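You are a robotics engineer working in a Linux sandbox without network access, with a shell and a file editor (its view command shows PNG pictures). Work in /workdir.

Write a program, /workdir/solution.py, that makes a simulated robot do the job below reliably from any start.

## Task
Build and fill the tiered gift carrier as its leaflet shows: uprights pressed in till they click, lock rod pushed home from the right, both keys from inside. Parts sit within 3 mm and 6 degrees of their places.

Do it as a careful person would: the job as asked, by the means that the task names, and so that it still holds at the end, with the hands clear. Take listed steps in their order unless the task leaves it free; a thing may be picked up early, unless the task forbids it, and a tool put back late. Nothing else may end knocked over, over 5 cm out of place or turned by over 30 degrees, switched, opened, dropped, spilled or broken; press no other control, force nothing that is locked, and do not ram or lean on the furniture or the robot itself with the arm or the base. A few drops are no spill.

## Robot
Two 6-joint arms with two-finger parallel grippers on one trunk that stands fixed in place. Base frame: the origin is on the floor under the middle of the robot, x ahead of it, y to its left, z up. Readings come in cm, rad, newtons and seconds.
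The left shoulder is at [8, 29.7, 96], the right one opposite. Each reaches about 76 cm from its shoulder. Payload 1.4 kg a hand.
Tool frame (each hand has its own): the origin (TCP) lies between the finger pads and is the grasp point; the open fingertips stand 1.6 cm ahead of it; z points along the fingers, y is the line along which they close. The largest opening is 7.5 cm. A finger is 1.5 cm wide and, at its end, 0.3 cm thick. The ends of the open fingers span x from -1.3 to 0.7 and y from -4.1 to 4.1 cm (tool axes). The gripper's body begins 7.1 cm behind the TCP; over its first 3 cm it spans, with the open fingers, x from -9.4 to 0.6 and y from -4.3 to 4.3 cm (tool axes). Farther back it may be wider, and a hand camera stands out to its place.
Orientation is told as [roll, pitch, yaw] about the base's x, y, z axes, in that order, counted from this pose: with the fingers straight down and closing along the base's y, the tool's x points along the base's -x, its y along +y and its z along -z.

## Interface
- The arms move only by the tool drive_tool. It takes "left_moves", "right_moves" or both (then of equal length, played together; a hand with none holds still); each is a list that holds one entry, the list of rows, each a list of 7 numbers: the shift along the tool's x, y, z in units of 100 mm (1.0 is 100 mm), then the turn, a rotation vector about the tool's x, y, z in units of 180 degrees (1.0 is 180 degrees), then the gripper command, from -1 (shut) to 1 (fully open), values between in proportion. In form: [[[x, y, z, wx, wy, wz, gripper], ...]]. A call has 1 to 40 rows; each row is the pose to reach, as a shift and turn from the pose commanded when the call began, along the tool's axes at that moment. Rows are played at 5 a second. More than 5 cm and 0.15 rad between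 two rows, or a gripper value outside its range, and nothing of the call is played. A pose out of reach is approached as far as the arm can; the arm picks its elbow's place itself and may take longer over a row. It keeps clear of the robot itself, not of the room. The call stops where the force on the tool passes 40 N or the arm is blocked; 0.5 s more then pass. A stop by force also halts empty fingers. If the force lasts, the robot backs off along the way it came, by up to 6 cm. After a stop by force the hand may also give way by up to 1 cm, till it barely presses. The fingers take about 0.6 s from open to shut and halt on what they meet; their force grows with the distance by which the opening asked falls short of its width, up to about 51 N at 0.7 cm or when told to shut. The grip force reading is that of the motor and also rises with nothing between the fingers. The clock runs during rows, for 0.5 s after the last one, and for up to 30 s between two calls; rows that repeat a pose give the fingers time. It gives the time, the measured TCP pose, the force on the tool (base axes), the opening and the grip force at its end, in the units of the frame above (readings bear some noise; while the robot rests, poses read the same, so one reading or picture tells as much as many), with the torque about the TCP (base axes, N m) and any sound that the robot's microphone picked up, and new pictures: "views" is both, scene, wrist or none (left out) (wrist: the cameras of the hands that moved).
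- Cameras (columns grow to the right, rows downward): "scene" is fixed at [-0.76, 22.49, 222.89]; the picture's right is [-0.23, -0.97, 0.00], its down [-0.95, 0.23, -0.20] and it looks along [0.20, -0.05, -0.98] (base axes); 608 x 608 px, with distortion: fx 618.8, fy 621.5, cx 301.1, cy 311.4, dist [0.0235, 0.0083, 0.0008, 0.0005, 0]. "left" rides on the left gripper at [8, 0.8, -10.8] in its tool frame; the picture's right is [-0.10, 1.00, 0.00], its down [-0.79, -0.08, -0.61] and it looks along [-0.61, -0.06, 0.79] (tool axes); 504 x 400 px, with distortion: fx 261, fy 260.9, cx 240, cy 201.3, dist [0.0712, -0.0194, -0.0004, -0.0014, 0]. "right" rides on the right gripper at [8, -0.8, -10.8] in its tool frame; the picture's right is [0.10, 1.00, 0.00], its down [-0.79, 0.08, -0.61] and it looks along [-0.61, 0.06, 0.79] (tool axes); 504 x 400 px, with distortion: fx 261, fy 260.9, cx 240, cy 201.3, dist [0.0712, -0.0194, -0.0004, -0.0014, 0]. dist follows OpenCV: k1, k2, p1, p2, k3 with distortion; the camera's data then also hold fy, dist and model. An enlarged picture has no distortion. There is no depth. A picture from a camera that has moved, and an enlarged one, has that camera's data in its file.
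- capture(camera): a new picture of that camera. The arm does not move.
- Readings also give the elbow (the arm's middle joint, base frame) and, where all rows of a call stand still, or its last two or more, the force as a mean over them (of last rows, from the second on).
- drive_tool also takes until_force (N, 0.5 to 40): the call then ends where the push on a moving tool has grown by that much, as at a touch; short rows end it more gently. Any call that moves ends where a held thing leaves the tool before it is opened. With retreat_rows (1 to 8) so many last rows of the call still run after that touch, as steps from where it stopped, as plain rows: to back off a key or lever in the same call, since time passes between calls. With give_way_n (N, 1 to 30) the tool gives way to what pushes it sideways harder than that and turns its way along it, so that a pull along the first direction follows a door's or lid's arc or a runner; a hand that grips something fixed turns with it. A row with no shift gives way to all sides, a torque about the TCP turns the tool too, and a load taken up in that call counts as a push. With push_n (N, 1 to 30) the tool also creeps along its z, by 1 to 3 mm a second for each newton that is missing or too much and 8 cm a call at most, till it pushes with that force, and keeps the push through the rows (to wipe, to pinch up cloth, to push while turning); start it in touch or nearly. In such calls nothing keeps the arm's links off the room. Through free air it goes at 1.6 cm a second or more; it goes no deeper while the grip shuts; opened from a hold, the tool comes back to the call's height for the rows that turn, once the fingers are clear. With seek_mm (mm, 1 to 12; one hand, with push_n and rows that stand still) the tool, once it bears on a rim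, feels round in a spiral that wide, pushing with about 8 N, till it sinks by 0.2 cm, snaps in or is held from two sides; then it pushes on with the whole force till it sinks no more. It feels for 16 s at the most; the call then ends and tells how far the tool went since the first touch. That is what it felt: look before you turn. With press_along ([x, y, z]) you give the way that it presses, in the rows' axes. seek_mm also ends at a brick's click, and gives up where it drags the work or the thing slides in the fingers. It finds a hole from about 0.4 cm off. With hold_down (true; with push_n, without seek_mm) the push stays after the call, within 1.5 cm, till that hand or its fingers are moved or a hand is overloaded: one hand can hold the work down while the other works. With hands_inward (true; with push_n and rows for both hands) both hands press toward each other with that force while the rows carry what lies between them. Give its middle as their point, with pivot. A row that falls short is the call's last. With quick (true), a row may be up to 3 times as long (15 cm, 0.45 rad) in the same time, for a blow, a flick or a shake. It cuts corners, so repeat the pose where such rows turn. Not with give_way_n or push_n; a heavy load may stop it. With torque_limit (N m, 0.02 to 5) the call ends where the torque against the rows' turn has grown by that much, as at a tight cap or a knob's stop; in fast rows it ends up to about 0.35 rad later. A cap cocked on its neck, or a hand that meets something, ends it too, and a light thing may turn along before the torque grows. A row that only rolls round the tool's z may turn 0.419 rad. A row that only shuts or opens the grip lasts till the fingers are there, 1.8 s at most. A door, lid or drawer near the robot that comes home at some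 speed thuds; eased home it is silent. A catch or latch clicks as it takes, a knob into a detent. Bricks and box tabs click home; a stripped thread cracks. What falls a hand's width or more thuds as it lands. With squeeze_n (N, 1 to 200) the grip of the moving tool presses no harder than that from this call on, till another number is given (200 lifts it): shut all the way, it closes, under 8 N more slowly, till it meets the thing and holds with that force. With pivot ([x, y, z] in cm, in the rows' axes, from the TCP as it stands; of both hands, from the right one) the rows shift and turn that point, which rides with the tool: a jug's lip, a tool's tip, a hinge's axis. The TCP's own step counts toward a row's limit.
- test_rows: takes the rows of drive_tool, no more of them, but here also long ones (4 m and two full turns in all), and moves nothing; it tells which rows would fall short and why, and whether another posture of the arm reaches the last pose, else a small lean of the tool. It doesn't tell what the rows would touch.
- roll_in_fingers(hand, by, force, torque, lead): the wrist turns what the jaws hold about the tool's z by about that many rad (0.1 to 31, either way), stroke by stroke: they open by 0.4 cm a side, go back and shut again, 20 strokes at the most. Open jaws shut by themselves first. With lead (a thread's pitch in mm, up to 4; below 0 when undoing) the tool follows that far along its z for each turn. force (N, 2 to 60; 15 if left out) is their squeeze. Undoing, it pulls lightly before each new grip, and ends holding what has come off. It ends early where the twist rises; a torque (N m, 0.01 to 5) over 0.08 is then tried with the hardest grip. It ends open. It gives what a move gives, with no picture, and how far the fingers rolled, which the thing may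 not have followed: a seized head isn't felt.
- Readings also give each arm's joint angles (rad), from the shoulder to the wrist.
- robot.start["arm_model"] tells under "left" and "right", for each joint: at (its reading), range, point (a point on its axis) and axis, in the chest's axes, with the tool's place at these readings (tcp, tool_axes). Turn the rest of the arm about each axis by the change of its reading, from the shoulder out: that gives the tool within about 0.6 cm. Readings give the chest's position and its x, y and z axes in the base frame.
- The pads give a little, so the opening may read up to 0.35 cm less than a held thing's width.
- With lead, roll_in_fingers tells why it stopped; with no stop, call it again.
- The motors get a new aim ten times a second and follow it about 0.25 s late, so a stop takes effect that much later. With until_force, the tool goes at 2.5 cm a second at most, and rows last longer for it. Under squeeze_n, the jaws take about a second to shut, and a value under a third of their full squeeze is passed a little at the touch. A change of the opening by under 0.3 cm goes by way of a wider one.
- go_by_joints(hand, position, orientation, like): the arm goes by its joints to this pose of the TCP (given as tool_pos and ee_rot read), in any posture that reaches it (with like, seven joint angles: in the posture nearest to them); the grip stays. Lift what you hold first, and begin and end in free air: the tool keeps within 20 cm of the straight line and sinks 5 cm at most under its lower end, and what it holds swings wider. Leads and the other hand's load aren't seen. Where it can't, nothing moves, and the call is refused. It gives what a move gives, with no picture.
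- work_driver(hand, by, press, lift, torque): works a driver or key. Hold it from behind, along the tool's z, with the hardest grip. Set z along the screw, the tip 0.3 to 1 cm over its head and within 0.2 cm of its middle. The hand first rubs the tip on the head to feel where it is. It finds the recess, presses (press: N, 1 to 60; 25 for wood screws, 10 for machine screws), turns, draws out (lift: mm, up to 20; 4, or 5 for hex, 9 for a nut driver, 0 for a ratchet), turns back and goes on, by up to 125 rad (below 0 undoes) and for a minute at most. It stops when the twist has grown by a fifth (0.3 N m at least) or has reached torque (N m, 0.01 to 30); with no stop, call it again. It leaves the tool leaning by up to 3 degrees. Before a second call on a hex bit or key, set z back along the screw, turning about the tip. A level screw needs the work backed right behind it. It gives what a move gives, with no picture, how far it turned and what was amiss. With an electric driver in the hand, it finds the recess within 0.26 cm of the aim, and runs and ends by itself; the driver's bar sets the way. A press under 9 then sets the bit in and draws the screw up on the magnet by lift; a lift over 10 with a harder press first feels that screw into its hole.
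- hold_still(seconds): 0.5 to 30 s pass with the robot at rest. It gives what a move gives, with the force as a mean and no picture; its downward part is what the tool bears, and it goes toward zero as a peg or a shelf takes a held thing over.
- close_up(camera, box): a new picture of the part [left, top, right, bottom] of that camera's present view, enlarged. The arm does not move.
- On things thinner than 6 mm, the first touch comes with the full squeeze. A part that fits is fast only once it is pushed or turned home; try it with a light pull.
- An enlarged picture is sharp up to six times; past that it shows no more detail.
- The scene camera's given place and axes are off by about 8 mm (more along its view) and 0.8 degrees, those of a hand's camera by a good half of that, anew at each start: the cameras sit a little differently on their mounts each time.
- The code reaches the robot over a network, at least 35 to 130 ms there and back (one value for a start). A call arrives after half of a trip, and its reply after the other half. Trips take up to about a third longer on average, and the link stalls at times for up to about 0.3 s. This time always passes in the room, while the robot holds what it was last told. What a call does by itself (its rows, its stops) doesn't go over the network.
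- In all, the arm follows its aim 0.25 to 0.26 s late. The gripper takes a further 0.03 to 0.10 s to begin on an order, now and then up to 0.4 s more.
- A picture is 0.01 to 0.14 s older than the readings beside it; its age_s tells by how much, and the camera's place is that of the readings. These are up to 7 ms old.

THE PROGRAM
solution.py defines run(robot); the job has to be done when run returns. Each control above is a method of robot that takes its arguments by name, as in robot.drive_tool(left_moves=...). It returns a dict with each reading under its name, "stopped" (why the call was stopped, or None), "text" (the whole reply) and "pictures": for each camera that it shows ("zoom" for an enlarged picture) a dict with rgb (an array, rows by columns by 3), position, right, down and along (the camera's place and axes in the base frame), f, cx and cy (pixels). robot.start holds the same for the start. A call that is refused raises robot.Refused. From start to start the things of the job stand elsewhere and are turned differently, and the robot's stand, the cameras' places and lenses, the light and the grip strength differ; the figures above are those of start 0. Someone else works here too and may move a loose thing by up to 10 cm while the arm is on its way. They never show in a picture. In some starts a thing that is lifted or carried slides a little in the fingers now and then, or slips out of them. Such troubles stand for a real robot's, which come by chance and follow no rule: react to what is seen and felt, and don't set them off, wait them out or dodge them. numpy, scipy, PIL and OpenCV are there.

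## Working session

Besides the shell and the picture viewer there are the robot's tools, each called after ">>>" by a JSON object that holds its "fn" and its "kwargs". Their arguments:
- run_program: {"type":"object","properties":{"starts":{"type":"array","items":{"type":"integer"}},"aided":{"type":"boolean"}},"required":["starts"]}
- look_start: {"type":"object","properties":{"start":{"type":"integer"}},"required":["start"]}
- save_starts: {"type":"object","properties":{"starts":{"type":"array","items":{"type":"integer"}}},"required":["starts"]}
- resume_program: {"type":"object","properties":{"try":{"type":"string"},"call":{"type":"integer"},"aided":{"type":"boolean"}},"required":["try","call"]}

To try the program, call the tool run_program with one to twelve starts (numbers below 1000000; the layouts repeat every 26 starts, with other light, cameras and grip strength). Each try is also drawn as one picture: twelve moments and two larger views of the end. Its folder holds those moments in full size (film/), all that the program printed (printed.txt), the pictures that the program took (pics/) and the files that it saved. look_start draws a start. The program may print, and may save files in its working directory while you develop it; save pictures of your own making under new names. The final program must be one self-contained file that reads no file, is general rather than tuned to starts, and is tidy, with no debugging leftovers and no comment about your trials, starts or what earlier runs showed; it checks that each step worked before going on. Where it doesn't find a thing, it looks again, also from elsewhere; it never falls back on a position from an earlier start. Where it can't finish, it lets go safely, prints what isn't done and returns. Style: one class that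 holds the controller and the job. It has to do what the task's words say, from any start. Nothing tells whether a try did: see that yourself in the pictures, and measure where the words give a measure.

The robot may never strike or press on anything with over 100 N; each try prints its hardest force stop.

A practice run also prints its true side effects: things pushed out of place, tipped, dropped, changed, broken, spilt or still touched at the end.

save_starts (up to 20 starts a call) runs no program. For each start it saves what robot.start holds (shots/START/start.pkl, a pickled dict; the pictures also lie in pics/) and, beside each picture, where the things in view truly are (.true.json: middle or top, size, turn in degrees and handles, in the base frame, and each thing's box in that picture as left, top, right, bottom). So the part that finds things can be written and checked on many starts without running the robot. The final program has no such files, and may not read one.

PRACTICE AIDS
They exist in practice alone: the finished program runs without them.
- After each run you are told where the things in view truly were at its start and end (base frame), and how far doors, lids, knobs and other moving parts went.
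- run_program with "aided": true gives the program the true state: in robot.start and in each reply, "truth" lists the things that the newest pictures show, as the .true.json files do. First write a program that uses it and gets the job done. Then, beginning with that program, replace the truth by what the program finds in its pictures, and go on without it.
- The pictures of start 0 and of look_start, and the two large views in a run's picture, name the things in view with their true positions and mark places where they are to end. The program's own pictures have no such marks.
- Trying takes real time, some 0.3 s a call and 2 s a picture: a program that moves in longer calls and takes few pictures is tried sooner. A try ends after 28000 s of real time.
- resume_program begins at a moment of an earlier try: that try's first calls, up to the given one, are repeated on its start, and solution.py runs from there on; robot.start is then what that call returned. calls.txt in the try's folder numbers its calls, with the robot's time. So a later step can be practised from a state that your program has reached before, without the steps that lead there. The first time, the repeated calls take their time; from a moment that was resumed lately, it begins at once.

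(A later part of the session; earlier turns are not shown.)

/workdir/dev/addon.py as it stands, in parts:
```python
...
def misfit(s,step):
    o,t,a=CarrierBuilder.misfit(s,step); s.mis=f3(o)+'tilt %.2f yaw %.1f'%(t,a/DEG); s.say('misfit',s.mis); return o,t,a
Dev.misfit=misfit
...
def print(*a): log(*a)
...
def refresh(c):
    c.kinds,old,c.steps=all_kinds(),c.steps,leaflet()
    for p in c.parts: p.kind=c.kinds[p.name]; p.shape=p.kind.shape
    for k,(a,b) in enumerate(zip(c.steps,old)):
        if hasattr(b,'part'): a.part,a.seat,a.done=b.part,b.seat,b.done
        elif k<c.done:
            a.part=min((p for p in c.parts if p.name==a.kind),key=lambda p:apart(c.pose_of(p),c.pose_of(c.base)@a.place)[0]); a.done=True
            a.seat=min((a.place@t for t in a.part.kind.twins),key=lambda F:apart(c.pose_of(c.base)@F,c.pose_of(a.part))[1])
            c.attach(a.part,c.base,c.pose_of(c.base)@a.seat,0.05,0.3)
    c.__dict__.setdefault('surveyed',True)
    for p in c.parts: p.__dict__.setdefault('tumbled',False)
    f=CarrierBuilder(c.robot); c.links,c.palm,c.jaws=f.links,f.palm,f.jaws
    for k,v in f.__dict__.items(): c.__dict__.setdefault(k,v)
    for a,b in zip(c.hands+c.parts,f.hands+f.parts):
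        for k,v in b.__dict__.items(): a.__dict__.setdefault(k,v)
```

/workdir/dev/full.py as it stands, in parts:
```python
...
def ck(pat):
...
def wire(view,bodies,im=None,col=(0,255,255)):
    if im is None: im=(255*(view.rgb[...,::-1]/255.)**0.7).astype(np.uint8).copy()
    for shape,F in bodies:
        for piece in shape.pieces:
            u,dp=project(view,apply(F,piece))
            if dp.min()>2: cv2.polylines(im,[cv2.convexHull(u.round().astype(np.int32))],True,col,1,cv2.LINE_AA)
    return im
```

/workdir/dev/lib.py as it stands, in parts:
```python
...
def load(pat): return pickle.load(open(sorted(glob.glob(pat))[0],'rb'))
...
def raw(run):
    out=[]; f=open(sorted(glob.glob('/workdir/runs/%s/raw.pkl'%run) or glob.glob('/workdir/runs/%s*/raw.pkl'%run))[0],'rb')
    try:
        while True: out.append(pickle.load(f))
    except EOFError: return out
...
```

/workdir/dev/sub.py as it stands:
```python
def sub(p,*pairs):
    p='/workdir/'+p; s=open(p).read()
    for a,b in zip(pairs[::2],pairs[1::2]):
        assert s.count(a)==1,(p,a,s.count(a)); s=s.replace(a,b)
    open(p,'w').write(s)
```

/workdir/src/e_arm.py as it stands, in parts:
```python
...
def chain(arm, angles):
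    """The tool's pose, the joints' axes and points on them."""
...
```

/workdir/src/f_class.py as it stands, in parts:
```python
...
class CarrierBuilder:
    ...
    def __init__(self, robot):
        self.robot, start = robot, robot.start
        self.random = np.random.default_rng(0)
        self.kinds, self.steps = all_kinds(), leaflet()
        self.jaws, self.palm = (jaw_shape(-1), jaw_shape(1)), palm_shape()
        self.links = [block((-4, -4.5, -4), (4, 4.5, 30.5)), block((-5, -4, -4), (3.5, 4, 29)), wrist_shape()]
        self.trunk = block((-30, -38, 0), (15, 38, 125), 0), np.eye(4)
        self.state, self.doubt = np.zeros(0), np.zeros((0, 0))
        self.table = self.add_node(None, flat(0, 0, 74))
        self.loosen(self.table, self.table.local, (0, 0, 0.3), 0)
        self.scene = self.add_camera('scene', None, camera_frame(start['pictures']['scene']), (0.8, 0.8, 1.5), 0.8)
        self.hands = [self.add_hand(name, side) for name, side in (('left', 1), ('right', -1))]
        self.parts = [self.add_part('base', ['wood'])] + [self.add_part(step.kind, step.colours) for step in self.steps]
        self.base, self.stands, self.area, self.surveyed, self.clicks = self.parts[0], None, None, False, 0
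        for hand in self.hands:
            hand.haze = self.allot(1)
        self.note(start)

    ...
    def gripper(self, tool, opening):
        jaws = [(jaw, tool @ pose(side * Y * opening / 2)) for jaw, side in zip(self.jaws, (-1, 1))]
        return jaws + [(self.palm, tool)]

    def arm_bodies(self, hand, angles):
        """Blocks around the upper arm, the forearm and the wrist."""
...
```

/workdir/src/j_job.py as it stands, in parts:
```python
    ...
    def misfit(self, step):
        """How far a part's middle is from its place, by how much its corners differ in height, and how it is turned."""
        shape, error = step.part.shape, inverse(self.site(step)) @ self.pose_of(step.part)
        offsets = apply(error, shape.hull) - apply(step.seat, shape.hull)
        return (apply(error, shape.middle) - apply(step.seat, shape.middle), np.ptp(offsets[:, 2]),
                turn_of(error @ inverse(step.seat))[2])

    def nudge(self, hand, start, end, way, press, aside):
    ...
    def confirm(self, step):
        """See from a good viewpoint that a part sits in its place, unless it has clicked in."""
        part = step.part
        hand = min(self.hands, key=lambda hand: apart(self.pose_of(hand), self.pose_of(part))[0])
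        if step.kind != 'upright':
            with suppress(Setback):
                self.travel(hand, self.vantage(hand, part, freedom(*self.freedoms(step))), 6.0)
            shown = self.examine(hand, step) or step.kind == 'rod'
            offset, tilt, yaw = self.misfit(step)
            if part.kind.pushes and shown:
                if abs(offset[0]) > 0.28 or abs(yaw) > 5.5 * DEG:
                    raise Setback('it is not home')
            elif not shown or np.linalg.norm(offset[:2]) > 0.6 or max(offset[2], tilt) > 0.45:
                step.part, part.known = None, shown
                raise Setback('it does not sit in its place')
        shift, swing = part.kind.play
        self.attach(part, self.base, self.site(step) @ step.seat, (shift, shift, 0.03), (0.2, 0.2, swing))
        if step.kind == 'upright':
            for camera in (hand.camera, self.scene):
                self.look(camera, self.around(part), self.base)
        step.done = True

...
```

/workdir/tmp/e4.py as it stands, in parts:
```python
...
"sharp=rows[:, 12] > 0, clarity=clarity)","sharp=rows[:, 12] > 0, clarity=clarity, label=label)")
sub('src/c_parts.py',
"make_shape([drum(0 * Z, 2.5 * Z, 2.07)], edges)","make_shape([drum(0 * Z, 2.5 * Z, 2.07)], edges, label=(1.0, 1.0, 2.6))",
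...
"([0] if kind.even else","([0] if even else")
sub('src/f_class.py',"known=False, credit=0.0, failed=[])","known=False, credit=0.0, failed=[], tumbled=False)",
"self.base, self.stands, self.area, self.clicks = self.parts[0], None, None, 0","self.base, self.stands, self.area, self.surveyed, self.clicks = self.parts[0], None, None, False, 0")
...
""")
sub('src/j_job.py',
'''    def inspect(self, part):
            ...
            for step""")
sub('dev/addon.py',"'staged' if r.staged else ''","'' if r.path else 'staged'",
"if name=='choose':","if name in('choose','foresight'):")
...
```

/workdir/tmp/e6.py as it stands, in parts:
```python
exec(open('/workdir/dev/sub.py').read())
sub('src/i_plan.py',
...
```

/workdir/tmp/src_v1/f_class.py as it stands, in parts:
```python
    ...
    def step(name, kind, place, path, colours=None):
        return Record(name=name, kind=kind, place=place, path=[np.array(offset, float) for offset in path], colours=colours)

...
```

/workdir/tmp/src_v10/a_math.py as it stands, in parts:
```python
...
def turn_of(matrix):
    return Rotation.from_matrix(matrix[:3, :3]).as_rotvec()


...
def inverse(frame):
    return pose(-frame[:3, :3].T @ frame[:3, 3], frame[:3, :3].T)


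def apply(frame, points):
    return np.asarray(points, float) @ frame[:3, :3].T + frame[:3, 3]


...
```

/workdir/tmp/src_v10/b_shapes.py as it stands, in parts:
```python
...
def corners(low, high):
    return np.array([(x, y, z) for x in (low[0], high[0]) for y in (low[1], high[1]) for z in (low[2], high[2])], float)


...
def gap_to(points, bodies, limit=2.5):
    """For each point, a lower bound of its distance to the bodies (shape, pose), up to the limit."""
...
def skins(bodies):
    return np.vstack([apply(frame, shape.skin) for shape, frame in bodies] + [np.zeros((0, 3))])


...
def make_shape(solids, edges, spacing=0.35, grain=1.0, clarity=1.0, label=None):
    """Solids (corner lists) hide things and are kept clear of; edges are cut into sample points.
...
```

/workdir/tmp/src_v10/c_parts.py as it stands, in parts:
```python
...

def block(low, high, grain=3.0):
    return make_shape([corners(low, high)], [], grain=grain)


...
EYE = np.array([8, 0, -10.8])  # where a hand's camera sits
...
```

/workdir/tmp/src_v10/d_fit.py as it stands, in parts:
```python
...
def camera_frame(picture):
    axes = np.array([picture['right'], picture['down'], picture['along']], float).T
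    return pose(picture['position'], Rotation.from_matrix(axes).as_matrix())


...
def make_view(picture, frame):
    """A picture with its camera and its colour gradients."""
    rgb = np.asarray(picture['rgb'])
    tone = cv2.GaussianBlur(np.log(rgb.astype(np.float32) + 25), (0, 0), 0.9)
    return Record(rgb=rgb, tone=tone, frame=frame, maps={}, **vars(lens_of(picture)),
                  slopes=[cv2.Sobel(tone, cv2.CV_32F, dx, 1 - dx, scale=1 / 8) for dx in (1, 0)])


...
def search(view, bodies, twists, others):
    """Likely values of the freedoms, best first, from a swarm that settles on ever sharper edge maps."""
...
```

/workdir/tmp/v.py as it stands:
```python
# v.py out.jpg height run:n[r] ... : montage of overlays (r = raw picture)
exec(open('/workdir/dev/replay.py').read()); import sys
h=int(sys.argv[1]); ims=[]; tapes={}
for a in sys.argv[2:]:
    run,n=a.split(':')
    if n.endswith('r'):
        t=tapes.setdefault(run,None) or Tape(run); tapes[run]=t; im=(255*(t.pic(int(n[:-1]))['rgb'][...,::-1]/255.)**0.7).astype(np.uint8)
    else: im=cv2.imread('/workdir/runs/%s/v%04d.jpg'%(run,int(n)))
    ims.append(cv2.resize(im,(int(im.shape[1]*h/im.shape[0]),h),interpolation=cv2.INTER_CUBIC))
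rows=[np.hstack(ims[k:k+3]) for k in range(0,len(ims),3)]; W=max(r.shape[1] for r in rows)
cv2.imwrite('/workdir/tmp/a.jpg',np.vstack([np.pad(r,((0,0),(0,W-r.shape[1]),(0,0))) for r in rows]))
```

```bash
cd /workdir && awk '($1>=605 && $1<=607)||($1>=644 && $1<=646)' runs/038_start68/log.txt | grep " see " | cut -c1-220; grep -h -B1 "DONE.*finger" runs/03[6-8]*/log.txt | grep DONE | awk '{print $5,$8,$9,$10,$11,$12,$13}' | sort | awk '{printf "%s; ", $0}'; echo; OMP_NUM_THREADS=1 python3 tmp/v.py 500 038_start68:606 038_start68:607 038_start68:606r 038_start68:645 038_start68:646 038_start68:645r
```

```text
 606 1187.2 1419         see right f445 0.8s base:0.97/170(1.3) upright:0.89/80(1.3) upright:0.90/56(1.0) round:0.91/114(1.2) slotted:0.94/458(1.1) finger:0.96/97(1.3) finger:0.97/92(1.1) finger:0.78/99(0.5) lid:0.78/61(
 606 1187.2 1420         see right f445 0.1s finger:0.97/98(4.0)
 607 1187.2 1422         see scene f2764 0.3s base:0.93/313(0.0) upright:0.87/177(0.0) round:0.86/130(0.0) slotted:0.88/297(0.0) finger:0.96/121(0.0) finger:0.91/14(0.1) finger:0.69/26(1.6) bar:0.99/79(0.0)
 607 1187.2 1422         see scene f2764 0.0s finger:0.69/26(0.0)
 645 1259.5 1493         see left f453 0.8s base:0.99/211(1.3) upright:0.95/56(1.1) upright:0.79/102(1.3) round:0.77/108(1.3) slotted:0.90/529(1.2) finger:0.90/107(1.1) finger:0.98/106(1.2) finger:0.86/112(2.1) lid:0.89/
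 645 1259.5 1493         see left f453 0.1s finger:0.95/112(3.2)
 646 1259.5 1495         see scene f2738 0.2s base:0.69/68(0.0) upright:0.59/104(0.1) upright:0.88/120(0.0) round:0.84/17(0.0) slotted:0.90/83(0.0) finger:0.80/12(0.0) bar:0.99/81(0.0)
 646 1259.5 1495         see scene f2738 0.8s base:0.71/69(0.0) upright:0.61/103(0.2) upright:0.87/120(0.2) round:0.79/17(0.1) slotted:0.93/83(0.1) finger:0.87/11(0.1) bar:0.99/81(0.0)
 646 1259.5 1496         see scene f2738 0.0s 
left [-0.03 -0.04 -0.04]tilt 0.15 yaw -0.3; left [-0.03 0.14 -0.01]tilt 0.16 yaw 0.2; left [-0.04 -0.00 -0.02]tilt 0.21 yaw 0.4; left [0.02 -0.09 -0.03]tilt 0.18 yaw 0.1; left [0.02 0.01 -0.04]tilt 0.17 yaw 0.1; left [0.04 0.04 0.06]tilt 0.23 yaw -0.6; left [0.05 -0.05 0.05]tilt 0.08 yaw -0.2; left [0.06 -0.07 -0.03]tilt 0.14 yaw -0.1; left [0.08 -0.02 0.09]tilt 0.13 yaw 0.6; left [0.08 0.05 0.02]tilt 0.06 yaw 0.7; left [0.10 -0.13 0.06]tilt 0.18 yaw 0.8; left [0.11 -0.03 0.19]tilt 0.16 yaw 0.4; left [0.11 0.05 0.06]tilt 0.32 yaw -1.5; left [0.14 -0.09 0.12]tilt 0.25 yaw 0.6; left [0.21 -0.19 0.20]tilt 0.06 yaw 0.5; left [0.26 -0.08 0.13]tilt 0.13 yaw 0.1; middle [-0.00 -0.35 0.20]tilt 0.26 yaw 0.3; middle [-0.00 0.08 0.03]tilt 0.09 yaw 0.1; middle [-0.03 -0.08 0.11]tilt 0.15 yaw -0.2; middle [-0.04 0.06 -0.02]tilt 0.03 yaw 0.4; middle [-0.05 0.01 -0.02]tilt 0.04 yaw 0.3; middle [-0.07 0.09 -0.03]tilt 0.07 yaw 0.1; middle [-0.08 -0.00 0.00]tilt 0.05 yaw -0.1; middle [-0.08 0.15 -0.02]tilt 0.05 yaw 0.0; middle [-0.11 0.35 -0.40]tilt 0.27 yaw 0.2; middle [0.00 0.09 -0.05]tilt 0.12 yaw 0.5; middle [0.01 -0.05 -0.07]tilt 0.27 yaw -0.2; middle [0.04 -0.13 0.11]tilt 0.01 yaw 0.3; middle [0.04 0.18 0.07]tilt 0.24 yaw 0.9; middle [0.09 -0.09 0.05]tilt 0.04 yaw 0.3; right [-0.01 0.34 0.07]tilt 0.34 yaw 0.8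; right [-0.03 0.14 -0.03]tilt 0.11 yaw -0.2; right [-0.04 0.10 -0.01]tilt 0.08 yaw 0.0; right [-0.05 -0.08 0.01]tilt 0.13 yaw -0.1; right [-0.06 -0.10 0.11]tilt 0.15 yaw 0.1; right [-0.10 -0.02 0.05]tilt 0.08 yaw -0.5; right [-0.11 -0.01 0.05]tilt 0.10 yaw -0.3; right [-0.11 -0.02 0.08]tilt 0.08 yaw -0.1; right [0.01 -0.01 0.04]tilt 0.11 yaw -0.1; right [0.02 0.07 -0.01]tilt 0.19 yaw -0.1; right [0.07 0.10 -0.03]tilt 0.15 yaw 0.6; right [0.08 -0.08 -0.01]tilt 0.11 yaw -0.1; right [0.08 0.00 -0.03]tilt 0.14 yaw 0.6; right [0.15 -0.01 -0.02]tilt 0.18 yaw -0.1; 
```

View /workdir/tmp/a.jpg

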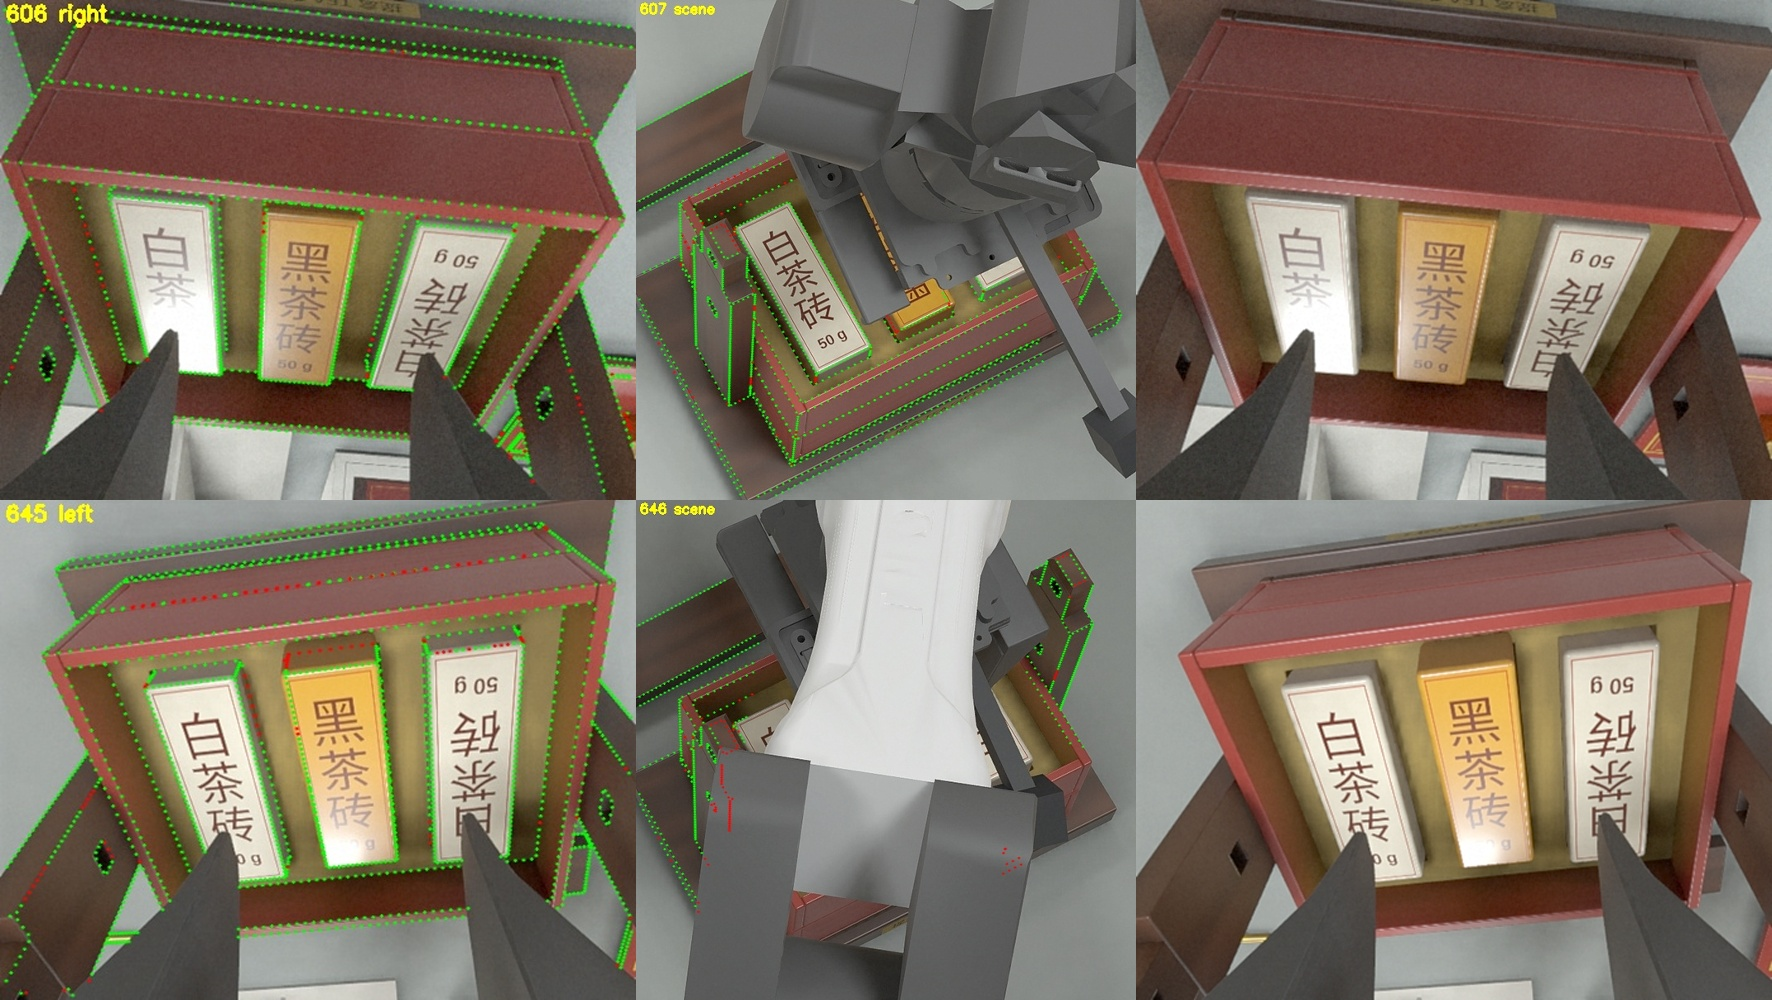

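```bash
cd /workdir && cat > tmp/rise.py <<'E'
import glob,re,collections
D=collections.defaultdict(list)
for f in sorted(glob.glob('runs/03[2-8]*/log.txt')):
    L=open(f).read().split('\n'); cur=None
    for i,l in enumerate(L):
        if '>confirm' in l: cur=l.split()[-1]
        elif cur and 'misfit' in l:
            m=re.search(r'\[(\S+) (\S+) (\S+)\]tilt (\S+)',l); x,y,z,t=map(float,m.groups())
            bad='SETBACK' in L[i+1]
            D[cur].append((round(z+t/2,2),z,t,round((x*x+y*y)**.5,2),bad,f[5:16])); cur=None
for k,v in D.items():
    print(k,len(v),'ok:',[e[:4] for e in sorted(v,reverse=True) if not e[4]][:4],'BAD:',[e[:4]+e[5:] for e in v if e[4]])
E
python3 tmp/rise.py; for a in 038_start67 036_start19 036_start42; do grep -B12 -m1 "^left key: the arm" runs/$a/log.txt | grep -v " see " | cut -c1-200; done
```

```text
tray 48 ok: [(0.27, 0.22, 0.09, 0.01), (0.12, 0.08, 0.08, 0.01), (0.11, 0.07, 0.08, 0.02), (0.11, 0.06, 0.1, 0.05)] BAD: []
tin 96 ok: [(0.2, 0.16, 0.07, 0.14), (0.19, 0.11, 0.16, 0.01), (0.18, 0.13, 0.11, 0.04), (0.17, 0.14, 0.06, 0.01)] BAD: []
finger 78 ok: [(0.33, 0.2, 0.26, 0.35), (0.28, 0.17, 0.21, 0.2), (0.27, 0.19, 0.16, 0.11), (0.24, 0.12, 0.25, 0.17)] BAD: [(1.05, 0.55, 1.0, 0.21, '032_start10'), (0.83, 0.4, 0.86, 0.17, '032_start62'), (0.91, 0.56, 0.69, 0.13, '032_start63'), (0.9, 0.49, 0.82, 0.1, '036_start21'), (-0.08, -0.39, 0.62, 0.24, '036_start22'), (0.52, 0.2, 0.63, 0.25, '036_start22'), (-0.07, -0.33, 0.53, 0.2, '036_start22'), (-0.14, -0.5, 0.72, 0.34, '038_start68'), (0.07, -0.19, 0.51, 0.09, '038_start68'), (0.41, 0.1, 0.62, 0.21, '038_start68')]
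lid 22 ok: [(0.2, 0.09, 0.21, 0.1), (0.18, 0.13, 0.1, 0.06), (0.18, 0.1, 0.16, 0.03), (0.17, 0.08, 0.17, 0.07)] BAD: []
rod 22 ok: [(0.06, 0.03, 0.05, 0.12), (0.04, 0.02, 0.04, 0.05), (0.04, 0.01, 0.05, 0.1), (0.04, -0.01, 0.1, 0.06)] BAD: []
bar 21 ok: [(0.21, 0.15, 0.13, 0.06), (0.17, 0.08, 0.19, 0.04), (0.17, 0.05, 0.24, 0.08), (0.14, 0.08, 0.11, 0.07)] BAD: []
key 41 ok: [(0.07, 0.06, 0.01, 0.11), (0.06, 0.05, 0.01, 0.06), (0.06, 0.05, 0.01, 0.04), (0.04, 0.04, 0.01, 0.03)] BAD: []
 707 1152.7 1516     >take key
 707 1152.7 1516       >reach_for key
 707 1152.7 1516         >park left
 707 1152.7 1516           >travel left [5.99 54.99 100.00]
 710 1165.6 1522             mv l 46 cmd [-27.60 43.26 -1.89] got [-27.59 43.20 -1.96] lead [-0.10 0.13 0.04] F [ 0.3  0.2 -0.3] op 6.00/6.00   
 710 1165.6 1522         >travel right [23.93 -35.94 80.91] 
 711 1166.6 1523           mv r 1 cmd [0.00 0.00 0.00] got [0.03 -0.01 0.00] lead [-0.02 0.13 0.07] F [ 0.1 -0.4  0.2] op 2.14/2.16   
 713 1174.7 1527           mv r 33 cmd [19.11 19.31 -18.95] got [19.00 19.02 -18.80] lead [0.00 0.00 0.00] F [ 0.6 -0.3  0.4] op 2.14/2.16   
 713 1174.7 1527           SETBACK the arm does not reach
 713 1174.7 1527         SETBACK the arm does not reach
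 713 1174.7 1527       SETBACK the arm does not reach
 713 1174.7 1527     SETBACK the arm does not reach
left key: the arm does not reach
 731 1248.7 1718     >take key
 731 1248.7 1718       >reach_for key
 731 1248.7 1718         >park left
 731 1248.7 1718           >travel left [6.01 55.01 100.00]
 733 1258.5 1725             mv l 40 cmd [-32.14 36.03 -1.01] got [-32.16 36.19 -1.04] lead [-0.17 -0.02 0.07] F [-0.2 -0.9 -0.7] op 6.00/6.00   
 733 1258.5 1725         >travel right [30.62 -29.03 79.28] 
 734 1259.5 1725           mv r 1 cmd [0.00 0.00 0.00] got [-0.01 0.01 0.00] lead [0.02 0.08 0.03] F [-0.4  0.4 -0.5] op 2.42/2.40   
 736 1266.7 1731           mv r 40 cmd [24.78 25.55 -21.16] got [24.80 13.43 -18.52] lead [0.00 0.00 0.00] F [ 0.6 -0.3  1.4] op 2.42/2.40   
 736 1266.7 1731           SETBACK the arm does not reach
 736 1266.7 1731         SETBACK the arm does not reach
 736 1266.7 1731       SETBACK the arm does not reach
 736 1266.7 1731     SETBACK the arm does not reach
left key: the arm does not reach
 958 1607.9 2084       <advance True
 958 1607.9 2084       >watch right 
 960 1607.9 2087       >let_go right base [38.62 13.19 91.82]
 961 1609.8 2088         mv r 1 cmd [0.00 0.00 0.00] got [0.03 0.00 -0.36] lead [-0.30 0.09 -0.35] F [0.6 0.2 2.6] op 2.13/2.10   
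 961 1609.8 2088         >withdraw right
 962 1611.1 2089           mv r 5 cmd [0.02 -0.11 4.00] got [0.00 -0.10 1.44] lead [0.00 0.00 0.00] F [-1.1 -1.3  0.4] op 2.13/2.10   
 962 1611.1 2089           SETBACK the arm does not reach
 962 1611.1 2089         SETBACK the arm does not reach
 962 1611.1 2089       SETBACK the arm does not reach
 962 1611.1 2089     SETBACK the arm does not reach
left key: the arm does not reach
```

```bash
cd /workdir && cat > tmp/r.py <<'E'
exec(open('/workdir/dev/full.py').read())
for run in sorted(glob.glob('runs/03[2-8]*')):
    if not os.path.exists(run+'/raw.pkl'): continue
    for e in raw(run[5:]):
        if e['name']=='drive_tool' and 'out of reach' in e['r']['text']:
            h='left' if 'left_moves' in e['kw'] else 'right'
            print(run[5:],e['n'],len(e['kw'][h+'_moves'][0]),[l for l in e['r']['text'].split('\n') if 'reach' in l][0][:260],np.round(e['r'][h+'_joint angles'],2))
E
python3 tmp/r.py | grep -v start71
```

```text
032_start54 61 20 right hand out of reach, approached as far as the arm can: row 7 (row 7: joint 4 at its end (1 is at the shoulder); short by 0.7 cm and 0.035 rad) [-0.99  0.2   0.    1.66  1.53  1.42  0.04]
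032_start54 491 5 right hand out of reach, approached as far as the arm can: row 2 (row 2: joint 4 at its end (1 is at the shoulder); short by 0.9 cm and 0.0 rad) [ 1.06  1.16  0.    0.58  1.55  2.02 -2.  ]
036_start19 736 20 right hand out of reach, approached as far as the arm can: row 7 (row 7: the arm would meet the robot's body; short by 1.5 cm and 0.07 rad) [-0.64  0.06  0.    2.54  0.17  1.1  -0.59]
036_start42 962 5 right hand out of reach, approached as far as the arm can: row 3 (row 3: the arm can't take that pose from this posture; short by 0.7 cm and 0.0 rad) [ 0.86  1.04  0.    0.36  1.38  1.27 -0.66]
036_start42 963 5 right hand out of reach, approached as far as the arm can: row 3 (row 3: the arm can't take that pose from this posture; short by 0.8 cm and 0.0 rad) [ 0.86  1.06  0.    0.29  1.45  1.27 -0.66]
038_start46 97 20 right hand out of reach, approached as far as the arm can: row 15 (row 15: the arm would meet the robot's body; short by 0.6 cm and 0.122 rad) [-0.58  0.36  0.    2.31  0.54  1.01 -0.64]
038_start46 98 17 right hand out of reach, approached as far as the arm can: row 2 (row 2: the arm would meet the robot's body; short by 0.4 cm and 0.035 rad) [-0.58  0.36  0.    2.31  0.54  1.01 -0.64]
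038_start46 99 15 right hand out of reach, approached as far as the arm can: row 2 (row 2: the arm would meet the robot's body; short by 0.5 cm and 0.052 rad) [-0.58  0.36  0.    2.31  0.54  1.01 -0.64]
038_start67 713 13 right hand out of reach, approached as far as the arm can: row 13 (row 13: the arm would meet the robot's body; short by 0.5 cm and 0.035 rad) [-0.53 -0.23  0.    2.78  0.29  1.15 -1.01]
```

```bash
cd /workdir && cat > tmp/r2.py <<'E'
exec(open('/workdir/dev/full.py').read())
c=ck('/workdir/runs/038_start46/ck_*survey*'); h=c.hands[1]
def info(q,h):
    T=chain(h.arm,q)[0]; P=skins(c.gripper(T,3)); A=c.arm_bodies(h,q); W=skins(A[2:])
    base=h.arm.points[0]
    return T[:3,3],gap_to(P,A[:1],20).min(),gap_to(P,A[1:2],20).min(),np.linalg.norm((P-base)[:,:2],axis=1).min(),P[:,0].min(),W[:,0].min(),apply(T,EYE)
for q in ([-0.64,0.06,2.54,0.17,1.1,-0.59],[-0.58,0.36,2.31,0.54,1.01,-0.64],[-0.53,-0.23,2.78,0.29,1.15,-1.01]):
    print([np.round(v,1) for v in info(np.array(q),h)])
print(h.arm.range.T,h.arm.points)
R=[]
for run in sorted(glob.glob('runs/03[6-8]*')):
    for e in raw(run[5:]):
        if e['name']=='aim' and e['q'][2]>2.1:
            hh=c.hands[e['hand']=='right']; i=info(e['q'],hh); R.append((round(i[2],1),round(i[1],1),round(i[3],1),run[5:],e['n'],tuple(np.round(e['q'],2).tolist())))
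print(len(R))
for r in sorted(R)[:14]: print(r)
print()
for r in sorted(R,key=lambda r:r[2])[:8]: print(r)
E
python3 tmp/r2.py; awk '$1>=93 && $1<=104' runs/038_start46/log.txt | grep -v " see " | cut -c1-150 | head -30
```

```text
[array([ 30.4, -41.5,  81.4]), np.int64(8), np.int64(2), np.float64(14.3), np.float64(14.5), np.float64(18.4), array([ 17.9, -43.2,  86. ])]
[array([ 28.6, -36.9,  79. ]), np.int64(9), np.int64(1), np.float64(14.1), np.float64(15.1), np.float64(23.8), array([ 18.3, -41.8,  86. ])]
[array([ 24.6, -37. ,  81. ]), np.int64(4), np.int64(2), np.float64(13.0), np.float64(10.0), np.float64(14.0), array([ 13.9, -43. ,  86.5])]
[[-2.583 -1.536  0.035 -1.536  0.035 -2.059]
 [ 1.22   2.059  3.054  1.536  3.107  2.059]] [[  6.01  -30.     91.9  ]
 [  8.01  -30.     95.99 ]
 [  8.01  -29.999 122.393]
 [ 32.514 -29.995 128.395]
 [ 36.459 -30.004 120.991]
 [ 32.507 -29.995 117.465]]
1644
(np.int64(0), np.int64(7), np.float64(16.6), '036_start42', 763, (-0.37, 0.23, 2.84, -0.84, 0.8, 1.32))
(np.int64(0), np.int64(7), np.float64(16.8), '036_start42', 761, (-0.36, 0.25, 2.84, -0.84, 0.82, 1.32))
(np.int64(0), np.int64(7), np.float64(17.0), '036_start42', 766, (-0.31, 0.23, 2.87, -0.91, 0.85, 1.37))
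(np.int64(0), np.int64(7), np.float64(17.1), '036_start42', 768, (-0.3, 0.23, 2.87, -0.9, 0.86, 1.37))
(np.int64(0), np.int64(7), np.float64(17.1), '036_start42', 769, (-0.3, 0.23, 2.87, -0.91, 0.86, 1.38))
(np.int64(0), np.int64(7), np.float64(17.2), '036_start42', 767, (-0.3, 0.23, 2.87, -0.93, 0.87, 1.38))
(np.int64(0), np.int64(7), np.float64(17.3), '036_start42', 772, (-0.29, 0.23, 2.87, -0.92, 0.87, 1.39))
(np.int64(0), np.int64(7), np.float64(17.5), '036_start42', 773, (-0.27, 0.23, 2.88, -0.94, 0.89, 1.4))
(np.int64(0), np.int64(8), np.float64(14.5), '038_start46', 102, (0.4, 0.37, 2.6, 0.5, 2.65, 1.89))
(np.int64(0), np.int64(8), np.float64(14.6), '038_start46', 101, (0.39, 0.37, 2.59, 0.51, 2.64, 1.89))
(np.int64(0), np.int64(12), np.float64(18.9), '037_start45', 237, (-0.46, 0.56, 2.54, -0.85, 0.58, 0.86))
(np.int64(0), np.int64(14), np.float64(18.6), '037_start45', 78, (-0.66, 0.23, 2.59, 0.18, 0.82, -1.37))
(np.int64(0), np.int64(14), np.float64(18.9), '037_start45', 236, (-0.46, 0.76, 2.5, -1.02, 0.56, 0.86))
(np.int64(0), np.int64(14), np.float64(19.0), '037_start45', 235, (-0.46, 0.75, 2.5, -1.0, 0.58, 0.86))

(np.int64(2), np.int64(3), np.float64(10.0), '036_start42', 505, (0.06, 0.05, 2.46, 0.47, 1.74, 0.33))
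(np.int64(2), np.int64(3), np.float64(10.1), '038_start68', 433, (0.08, 0.0, 2.51, 0.37, 1.78, 0.33))
(np.int64(3), np.int64(5), np.float64(10.4), '036_start42', 508, (0.03, 0.15, 2.49, 0.33, 1.74, 0.32))
(np.int64(3), np.int64(4), np.float64(10.4), '038_start68', 459, (-0.08, 0.1, 2.4, 0.52, 1.59, 0.19))
(np.int64(3), np.int64(6), np.float64(10.5), '036_start42', 511, (0.02, 0.24, 2.51, 0.23, 1.74, 0.3))
(np.int64(3), np.int64(5), np.float64(10.5), '038_start68', 463, (-0.09, 0.2, 2.44, 0.39, 1.58, 0.19))
(np.int64(3), np.int64(6), np.float64(10.6), '036_start42', 510, (0.02, 0.24, 2.51, 0.23, 1.74, 0.31))
(np.int64(2), np.int64(5), np.float64(10.6), '036_start42', 512, (0.02, 0.14, 2.47, 0.38, 1.74, 0.31))
  93  344.2  401     mv r 3 cmd [-0.53 0.42 -1.97] got [-0.51 0.49 -2.06] lead [-0.05 0.13 -0.18] F [0.4 0.  0.8] op 2.44/2.40   
  93  344.2  401   <reach_for [[-0.95  0.    0.31 -0.87]
  94  345.8  402   mv r 1 cmd [0.00 0.00 0.00] got [-0.01 0.00 -0.01] lead [-0.04 0.13 -0.17] F [ 0.1 -0.2  0.7] op 1.31/0.00 squeeze_n  
  95  347.2  402   mv r 4 cmd [0.02 -0.00 3.01] got [-0.08 0.08 2.50] lead [0.05 0.05 0.34] F [-0.4 -0.5 -0.1] op 1.31/0.00   
  96  347.2  403 >travel right [26.23 -37.65 78.90]
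  97  353.1  409   mv r 28 cmd [1.32 -4.04 -0.33] got [4.44 -3.51 0.18] lead [0.00 0.00 0.00] F [2. 1. 1.] op 1.31/0.00   
  97  353.1  409   SETBACK the arm does not reach
  97  353.1  409 >travel right [26.08 -37.44 78.90]
  98  355.1  415   mv r 17 cmd [-3.19 -0.26 -0.30] got [0.01 0.00 0.00] lead [0.00 0.00 0.00] F [3.8 0.1 1.1] op 1.31/0.00   
  98  355.1  415   SETBACK the arm does not reach
  98  355.1  415 >travel right [26.23 -37.65 78.90]
  99  356.9  417   mv r 15 cmd [-3.07 -0.45 -0.16] got [0.00 0.00 0.00] lead [0.00 0.00 0.00] F [ 2.8 -0.2  0.9] op 1.31/0.00   
  99  356.9  417   SETBACK the arm does not reach
  99  356.9  417 >travel right [27.38 -34.29 78.90]
 101  369.6  433   mv r 33 cmd [-1.98 1.77 0.23] got [-2.07 1.90 0.24] lead [0.09 -0.13 -0.01] F [ 0.7  0.1 -0.9] op 1.31/0.00   
 102  370.8  434 mv r 1 cmd [0.00 0.00 0.00] got [-0.04 -0.05 -0.03] lead [0.13 -0.08 0.02] F [-0.4  0.  -1. ] op 7.50/7.50   
 102  370.8  434 >recover
 102  370.8  434   >overview
 102  370.8  434     >park left
 102  370.8  434     >park right
 102  370.8  434       >travel right [6.01 -55.00 100.00]
```

```bash
cd /workdir && cat > tmp/r3.py <<'E'
exec(open('/workdir/dev/full.py').read())
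p=json.load(open('start0/pics/000_scene.json')); p['rgb']=cv2.imread(glob.glob('runs/038_start46/pics/*scene.png')[0])[...,::-1]
p=json.load(open(glob.glob('runs/038_start46/pics/*scene.json')[0])); p['rgb']=cv2.imread(glob.glob('runs/038_start46/pics/*scene.png')[0])[...,::-1]
v=make_view(p,camera_frame(p)); im=wire(v,[(block((-30,-38,89),(15,38,90),0),np.eye(4))]); im=wire(v,[(block((-30,-45,89),(14,45,90),0),np.eye(4))],im,(0,0,255))
cv2.imwrite('tmp/a.jpg',cv2.resize(im,None,fx=1.6,fy=1.6))
E
python3 tmp/r3.py
```

```text
(no output)
```

View /workdir/tmp/a.jpg

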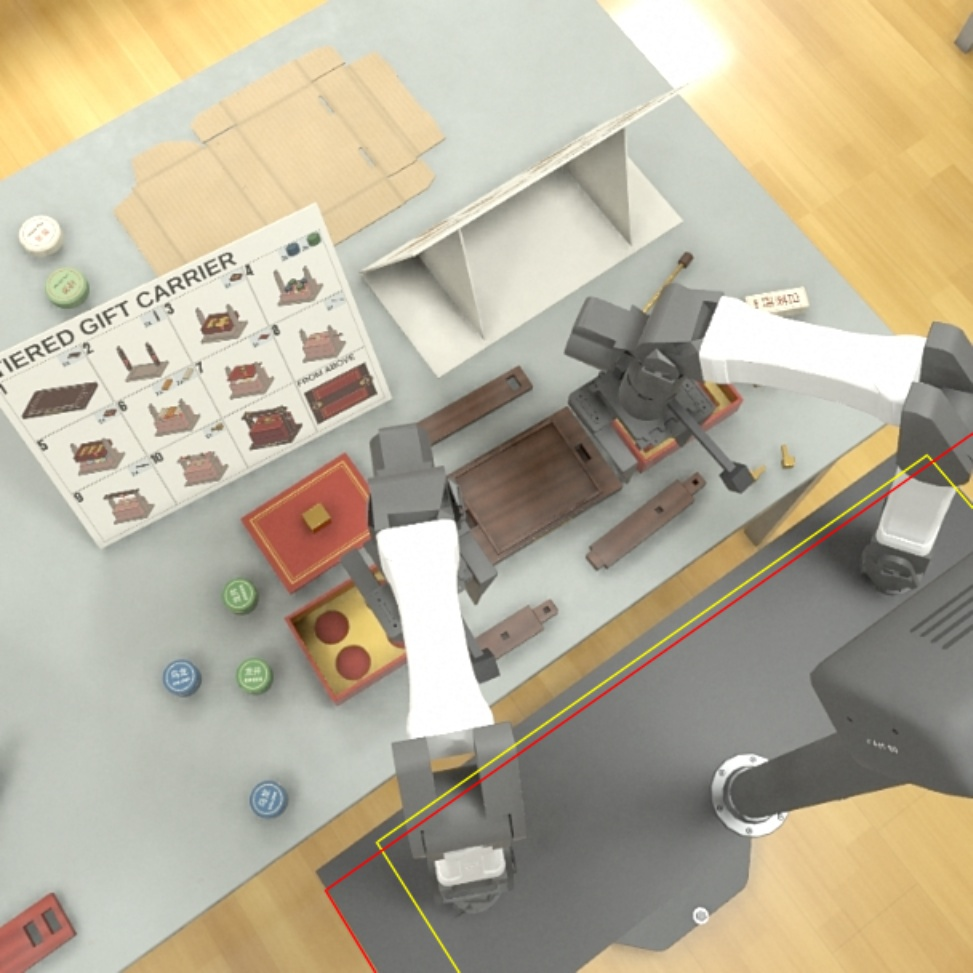

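```bash
cd /workdir && python3 - <<'E'
exec(open('dev/sub.py').read())
sub('src/f_class.py',"self.trunk = block((-30, -38, 0), (15, 38, 125), 0), np.eye(4)","self.trunk = trunk_shape(), np.eye(4)")
sub('src/c_parts.py','''def block(low, high, grain=3.0):
    return make_shape([corners(low, high)], [], grain=grain)
''','''def trunk_shape():
    """The space between the shoulders, and the plate that they stand on."""
    return make_shape([corners((-30, -38, 0), (15, 38, 125)), corners((-30, -45.5, 0), (16.5, 45.5, 90))], [], grain=0)


def block(low, high, grain=3.0):
    return make_shape([corners(low, high)], [], grain=grain)
''')
sub('src/j_job.py','''"""How far a part's middle is from its place, by how much its corners differ in height, and how it is turned."""''','''"""How far a part's middle is from its place, how far its highest corner is above it, and how it is turned."""''',
"""        offsets = apply(error, shape.hull) - apply(step.seat, shape.hull)
        return (apply(error, shape.middle) - apply(step.seat, shape.middle), np.ptp(offsets[:, 2]),
                turn_of(error @ inverse(step.seat))[2])
""","""        rise = (apply(error, shape.hull) - apply(step.seat, shape.hull))[:, 2].max()
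        return apply(error, shape.middle) - apply(step.seat, shape.middle), rise, turn_of(error @ inverse(step.seat))[2]
""","offset, tilt, yaw = self.misfit(step)","offset, rise, yaw = self.misfit(step)","max(offset[2], tilt) > 0.45","rise > 0.5")
sub('dev/addon.py',"'tilt %.2f yaw","'rise %.2f yaw","c.links,c.palm,c.jaws=f.links,f.palm,f.jaws","c.links,c.palm,c.jaws,c.trunk=f.links,f.palm,f.jaws,f.trunk")
sub('dev/full.py',"c.links,c.palm,c.jaws=f.links,f.palm,f.jaws","c.links,c.palm,c.jaws,c.trunk=f.links,f.palm,f.jaws,f.trunk")
E
cat src/b_shapes.py | sed -n 60,121p; cat dev/synth.py | tail -40; for r in 038_start73; do grep -E -B14 "^round-welled tray: " runs/$r/log.txt | cut -c1-230 | grep -vE "^ \[|>park|>travel"; done
```

```text
def drum(start, end, radius):
    axis = unit(np.subtract(end, start))
    return np.vstack([ring(start, axis, radius, 10), ring(end, axis, radius, 10)])


def skin_of(solid, spacing):
    """Points spread over the surface of a convex solid."""
    points = []
    for a, b, c in solid[ConvexHull(solid).simplices]:
        count = math.ceil(3 * max(np.linalg.norm(side) for side in (a - b, b - c, c - a)) / spacing)
        u, v = (grid.ravel() for grid in np.meshgrid(*[np.linspace(0, 1, count + 1)] * 2))
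        points.append((a + u[:, None] * (b - a) + v[:, None] * (c - a))[u + v <= 1.001])
    points = np.vstack(points)
    points = points[np.argsort(-np.linalg.norm(points - solid.mean(0), axis=1))]
    return points[np.unique(np.round(points / spacing), axis=0, return_index=True)[1]]


def gap_to(points, bodies, limit=2.5):
    """For each point, a lower bound of its distance to the bodies (shape, pose), up to the limit."""
    gaps = np.full(len(points), limit)
    for shape, frame in bodies:
        offsets = points - apply(frame, shape.middle)
        near = np.flatnonzero(np.einsum('ij,ij->i', offsets, offsets) < (shape.radius + limit) ** 2)
        if len(near):
            local = apply(inverse(frame), points[near]).T
            for planes in shape.solids:
                gaps[near] = np.minimum(gaps[near], (planes[:, :3] @ local + planes[:, 3:]).max(0))
    return gaps


def skins(bodies):
    return np.vstack([apply(frame, shape.skin) for shape, frame in bodies] + [np.zeros((0, 3))])


def gap_between(movers, bodies):
    """The clearance between two sets of bodies."""
    points, others = skins(movers), skins(bodies)
    others = others[((others > points.min(0) - 1) & (others < points.max(0) + 1)).all(1)]
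    return min(gap_to(points, bodies).min(), gap_to(others, movers).min(initial=9))


def make_shape(solids, edges, spacing=0.35, grain=1.0, clarity=1.0, label=None):
    """Solids (corner lists) hide things and are kept clear of; edges are cut into sample points.

    `clarity` is the share of the edges that a picture can be expected to show; `label` is a corner of the print on its top.
    """
    rows = []
    for start, end, first, second, sharp in edges:
        length = np.linalg.norm(end - start)
        count = max(1, round(length / spacing + 0.013))
        step = (end - start) / count
        rows += [np.r_[start + step * (k + 0.5), step, first, second, sharp] for k in range(count)]
    rows = np.array(rows).reshape(-1, 13)
    hull = np.vstack(solids)
    middle = (hull.min(0) + hull.max(0)) / 2
    if label:
        label = np.array(list(product(np.linspace(-1, 1, 12), np.linspace(-1, 1, 24), [1]))) * label
    return Record(solids=[planes_of(solid) for solid in solids], pieces=solids, hull=hull, middle=middle,
                  skin=np.vstack([skin_of(solid, grain) for solid in solids]) if grain else hull,
                  radius=np.linalg.norm(hull - middle, axis=1).max(), points=rows[:, :3], steps=rows[:, 3:6],
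                  normals=(rows[:, 6:9], rows[:, 9:12]), sharp=rows[:, 12] > 0, clarity=clarity, label=label)
    bx,by=r.uniform(*XR),r.uniform(-11,14); out=[]; B=[]
    def add(n,f,gap=0.8):
        for k in range(400):
            x,y,a=f(k); F=flat(x,y,74,a*DEG)@K[n].rest
            if not B or gap_between([(K[n].shape,F)],B)>gap*(k<300) and apply(F,K[n].shape.hull)[:,0].min()>bx-18: break
        out.append((n,x,y,a)); B.append((K[n].shape,F))
    add('base',lambda k:(bx,by,r.uniform(-102,-78)))
    add('upright',lambda k:(bx+r.uniform(-15.7,-11.3),by+r.uniform(9,17),r.uniform(-102,-78)))
    add('upright',lambda k:(bx+r.uniform(-15.7,-11.3),by-r.uniform(6,14),r.uniform(-102,-78)))
    for n,x,y,a in sorted([e for e in src if e[0] not in('base','upright')],key=lambda e:-K[e[0]].shape.radius):
        small=n in('finger','key','tin')
        add(n,lambda k:(x-b[1]+bx+r.normal()*(1+small+k/60),y-b[2]+by+r.normal()*(1+small+k/60),r.uniform(-180,180) if small else a+r.normal()*4))
    return out
def plan_all(c,upto=16,routes=False):
    out=[]
    for part in c.known() if upto>13 else []:
        if c.middle(part)[0]>c.middle(c.base)[0]+8:
            try: p=c.foresight(part)
            except Setback: out.append('NOSPOT'); continue
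            if p: out.append('F:%s%.0f/%.1f'%(part.name,p.cost,p.grip.width)); c.attach(part,c.table,p.goal,0.02,0.1)
    for st in c.steps[:upto]:
        for number in range(3):
            try: p=c.choose(st,number==0)
            except Setback as e: out.append('NONE:'+st.kind); part=[q for q in c.known() if q.name==st.kind and not any(o.part is q for o in c.steps)][0]; break
            part=p.part; out.append('%s%.0f%s'%(p.hand.name[0],p.cost,'S'*(not p.path)))
            if routes:
                h=p.hand
                try:
                    h.opening=h.asked=min(7.5,p.grip.width+1); tag='reach'; c.route(h,joint_angles(h.arm,p.pick@pose(-5*Z)))
                    T=shifted(p.pick,2.5*Z); put(c,h,T); keep=part.parent,c.pose_of(part); c.attach(part,h,T@inverse(p.grip.tool),0.1,1); h.load=part; h.opening=h.asked=p.grip.width; tag='carry'
                    c.route(h,joint_angles(h.arm,c.tool_for(h,shifted(p.goal,2.5*Z) if (not p.path) else c.site(st)@p.path[0])))
                except Setback as e: out[-1]+='!'+tag
                h.load=None; parked(c,h)
            if not (not p.path): break
            c.attach(part,c.table,p.goal,0.02,0.1)
        st.part,st.seat,st.done=part,st.place,True; c.attach(part,c.base,c.pose_of(c.base)@st.place,0.03,0.2)
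    return ' '.join(out)
if __name__=='__main__' and sys.argv[1:2]==['run']:
    for seed in range(int(sys.argv[2]),int(sys.argv[3])):
        L=layout(seed); t=time.time(); print(seed,np.round(L[0][1:]).astype(int),plan_all(make(L,seed),int(sys.argv[4]),len(sys.argv)>5),'%.0fs'%(time.time()-t),flush=True)
 209  498.9  609     plan ('left', 'cost 1.15', '', 'w', 0.45, 'z', '[0.02 -0.50 -0.87]')
 209  498.9  609     >take round
 209  498.9  609       >reach_for round
 212  510.8  616             mv r 47 cmd [-49.11 -52.67 10.32] got [-48.71 -53.00 10.68] lead [-0.29 0.31 0.13] F [-0.2 -0.5  1.4] op 4.33/4.30   
 213  511.9  616           mv l 1 cmd [0.00 0.00 0.00] got [0.00 -0.05 0.02] lead [0.01 -0.22 0.01] F [ 0.2  0.  -0.7] op 1.44/1.45   
 215  520.9  621           mv l 36 cmd [41.84 -23.53 -17.17] got [41.86 -23.65 -16.73] lead [-0.02 -0.11 -0.43] F [ 0.  -0.3 -0.6] op 1.44/1.45   
 217  520.9  625         see left f266 2.0s base:0.86/141(2.6) upright:0.94/29(2.3) round:0.92/403(1.8) tin:0.91/121(1.1) slotted:1.00/17(4.1) finger:0.86/21(4.5) finger:0.79/10(4.9) lid:0.96/67(2.4) rod:1.00/20(4.3)
 217  520.9  626         see scene f1980 0.8s base:0.93/352(0.1) upright:0.87/74(0.1) round:0.94/246(0.4) tin:0.06/6(0.0) tin:0.99/112(0.1) tin:0.07/25(0.0) lid:0.99/418(0.0) bar:0.97/284(0.2)
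 217  520.9  630         SETBACK something has been moved
 217  520.9  630       SETBACK something has been moved
 217  520.9  630     SETBACK something has been moved
round-welled tray: something has been moved
--
 229  547.9  665       see left f399 0.3s round:0.99/82(1.4) tin:0.99/73(1.1) tin:0.92/113(0.8) tin:0.96/122(0.2) bar:0.89/171(0.8)
 229  547.9  665     >choose round-welled tray 
 229  547.9  667     plan ('left', 'cost 3.56', '', 'w', 0.45, 'z', '[0.02 -0.50 -0.87]')
 229  547.9  667     >take round
 229  547.9  667       >reach_for round
 230  550.8  668           mv l 1 cmd [0.00 0.00 0.00] got [-0.04 0.03 -0.23] lead [-0.10 -0.01 -0.23] F [-0.3  0.3 -0.3] op 1.44/1.45   
 232  559.0  673           mv l 32 cmd [6.64 -6.46 1.08] got [6.59 -6.23 1.11] lead [-0.05 -0.23 -0.26] F [-0.8 -1.1  0.1] op 1.44/1.45   
 234  559.0  676         see left f266 1.9s base:0.84/139(2.1) upright:0.98/29(1.7) round:0.93/411(1.4) tin:0.91/121(1.1) slotted:1.00/16(3.1) finger:0.81/20(3.4) finger:0.91/10(3.6) lid:0.92/71(1.8) rod:1.00/21(3.3)
 234  559.0  677         see scene f1980 0.8s base:0.91/353(0.0) upright:0.86/74(0.0) round:0.93/247(0.1) tin:0.03/8(0.0) tin:0.98/112(0.0) tin:0.07/22(0.0) lid:0.99/419(0.0) bar:0.97/283(0.1)
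 234  559.0  680         SETBACK something has been moved
 234  559.0  680       SETBACK something has been moved
 234  559.0  680     SETBACK something has been moved
round-welled tray: something has been moved
--
 254  600.0  739         see left f358 0.5s upright:1.00/25(1.4) round:0.77/65(1.1) tin:0.87/97(0.9) tin:0.76/99(0.7) tin:0.99/32(0.9) bar:0.95/90(0.7)
 254  600.0  740         see left f358 1.0s upright:1.00/24(0.9) round:0.94/59(10.0) tin:0.92/96(0.8) tin:0.76/99(0.7) tin:0.99/32(1.1) bar:0.96/90(0.9)
 254  600.0  740         RETHOUGHT round
 255  601.9  741         mv l 2 cmd [0.80 0.17 -1.49] got [1.59 0.34 -0.74] lead [-0.85 -0.32 -1.37] F [-1.5  0.4  3. ] op 1.40/1.45   
 256  602.7  742         mv l 1 cmd [-0.84 -0.18 -0.69] got [-1.34 -0.33 -1.60] lead [-0.35 -0.17 -0.46] F [-0.3 -0.3  0.2] op 1.40/1.45   
 257  603.5  742         mv l 1 cmd [0.57 0.17 0.86] got [0.29 0.22 0.39] lead [-0.07 -0.22 0.01] F [ 0.4 -0.1  0.5] op 1.40/1.45   
 257  603.5  742       <reach_for [[-0.    0.59 -0.81 -0.06]
 258  604.4  743       mv l 1 cmd [0.00 0.00 0.00] got [-0.02 -0.10 -0.03] lead [-0.05 -0.12 0.04] F [-0.7 -0.8 -0.1] op 0.00/0.00 squeeze_n  
 259  605.4  743       mv l 1 cmd [0.00 0.00 0.00] got [0.15 0.03 0.16] lead [-0.20 -0.15 -0.12] F [ 0.9  0.9 -0.3] op 1.40/1.45   
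 259  605.4  743       SETBACK the jaws have not closed on it as they should
 259  605.4  743     SETBACK the jaws have not closed on it as they should
round-welled tray: the jaws have not closed on it as they should
```

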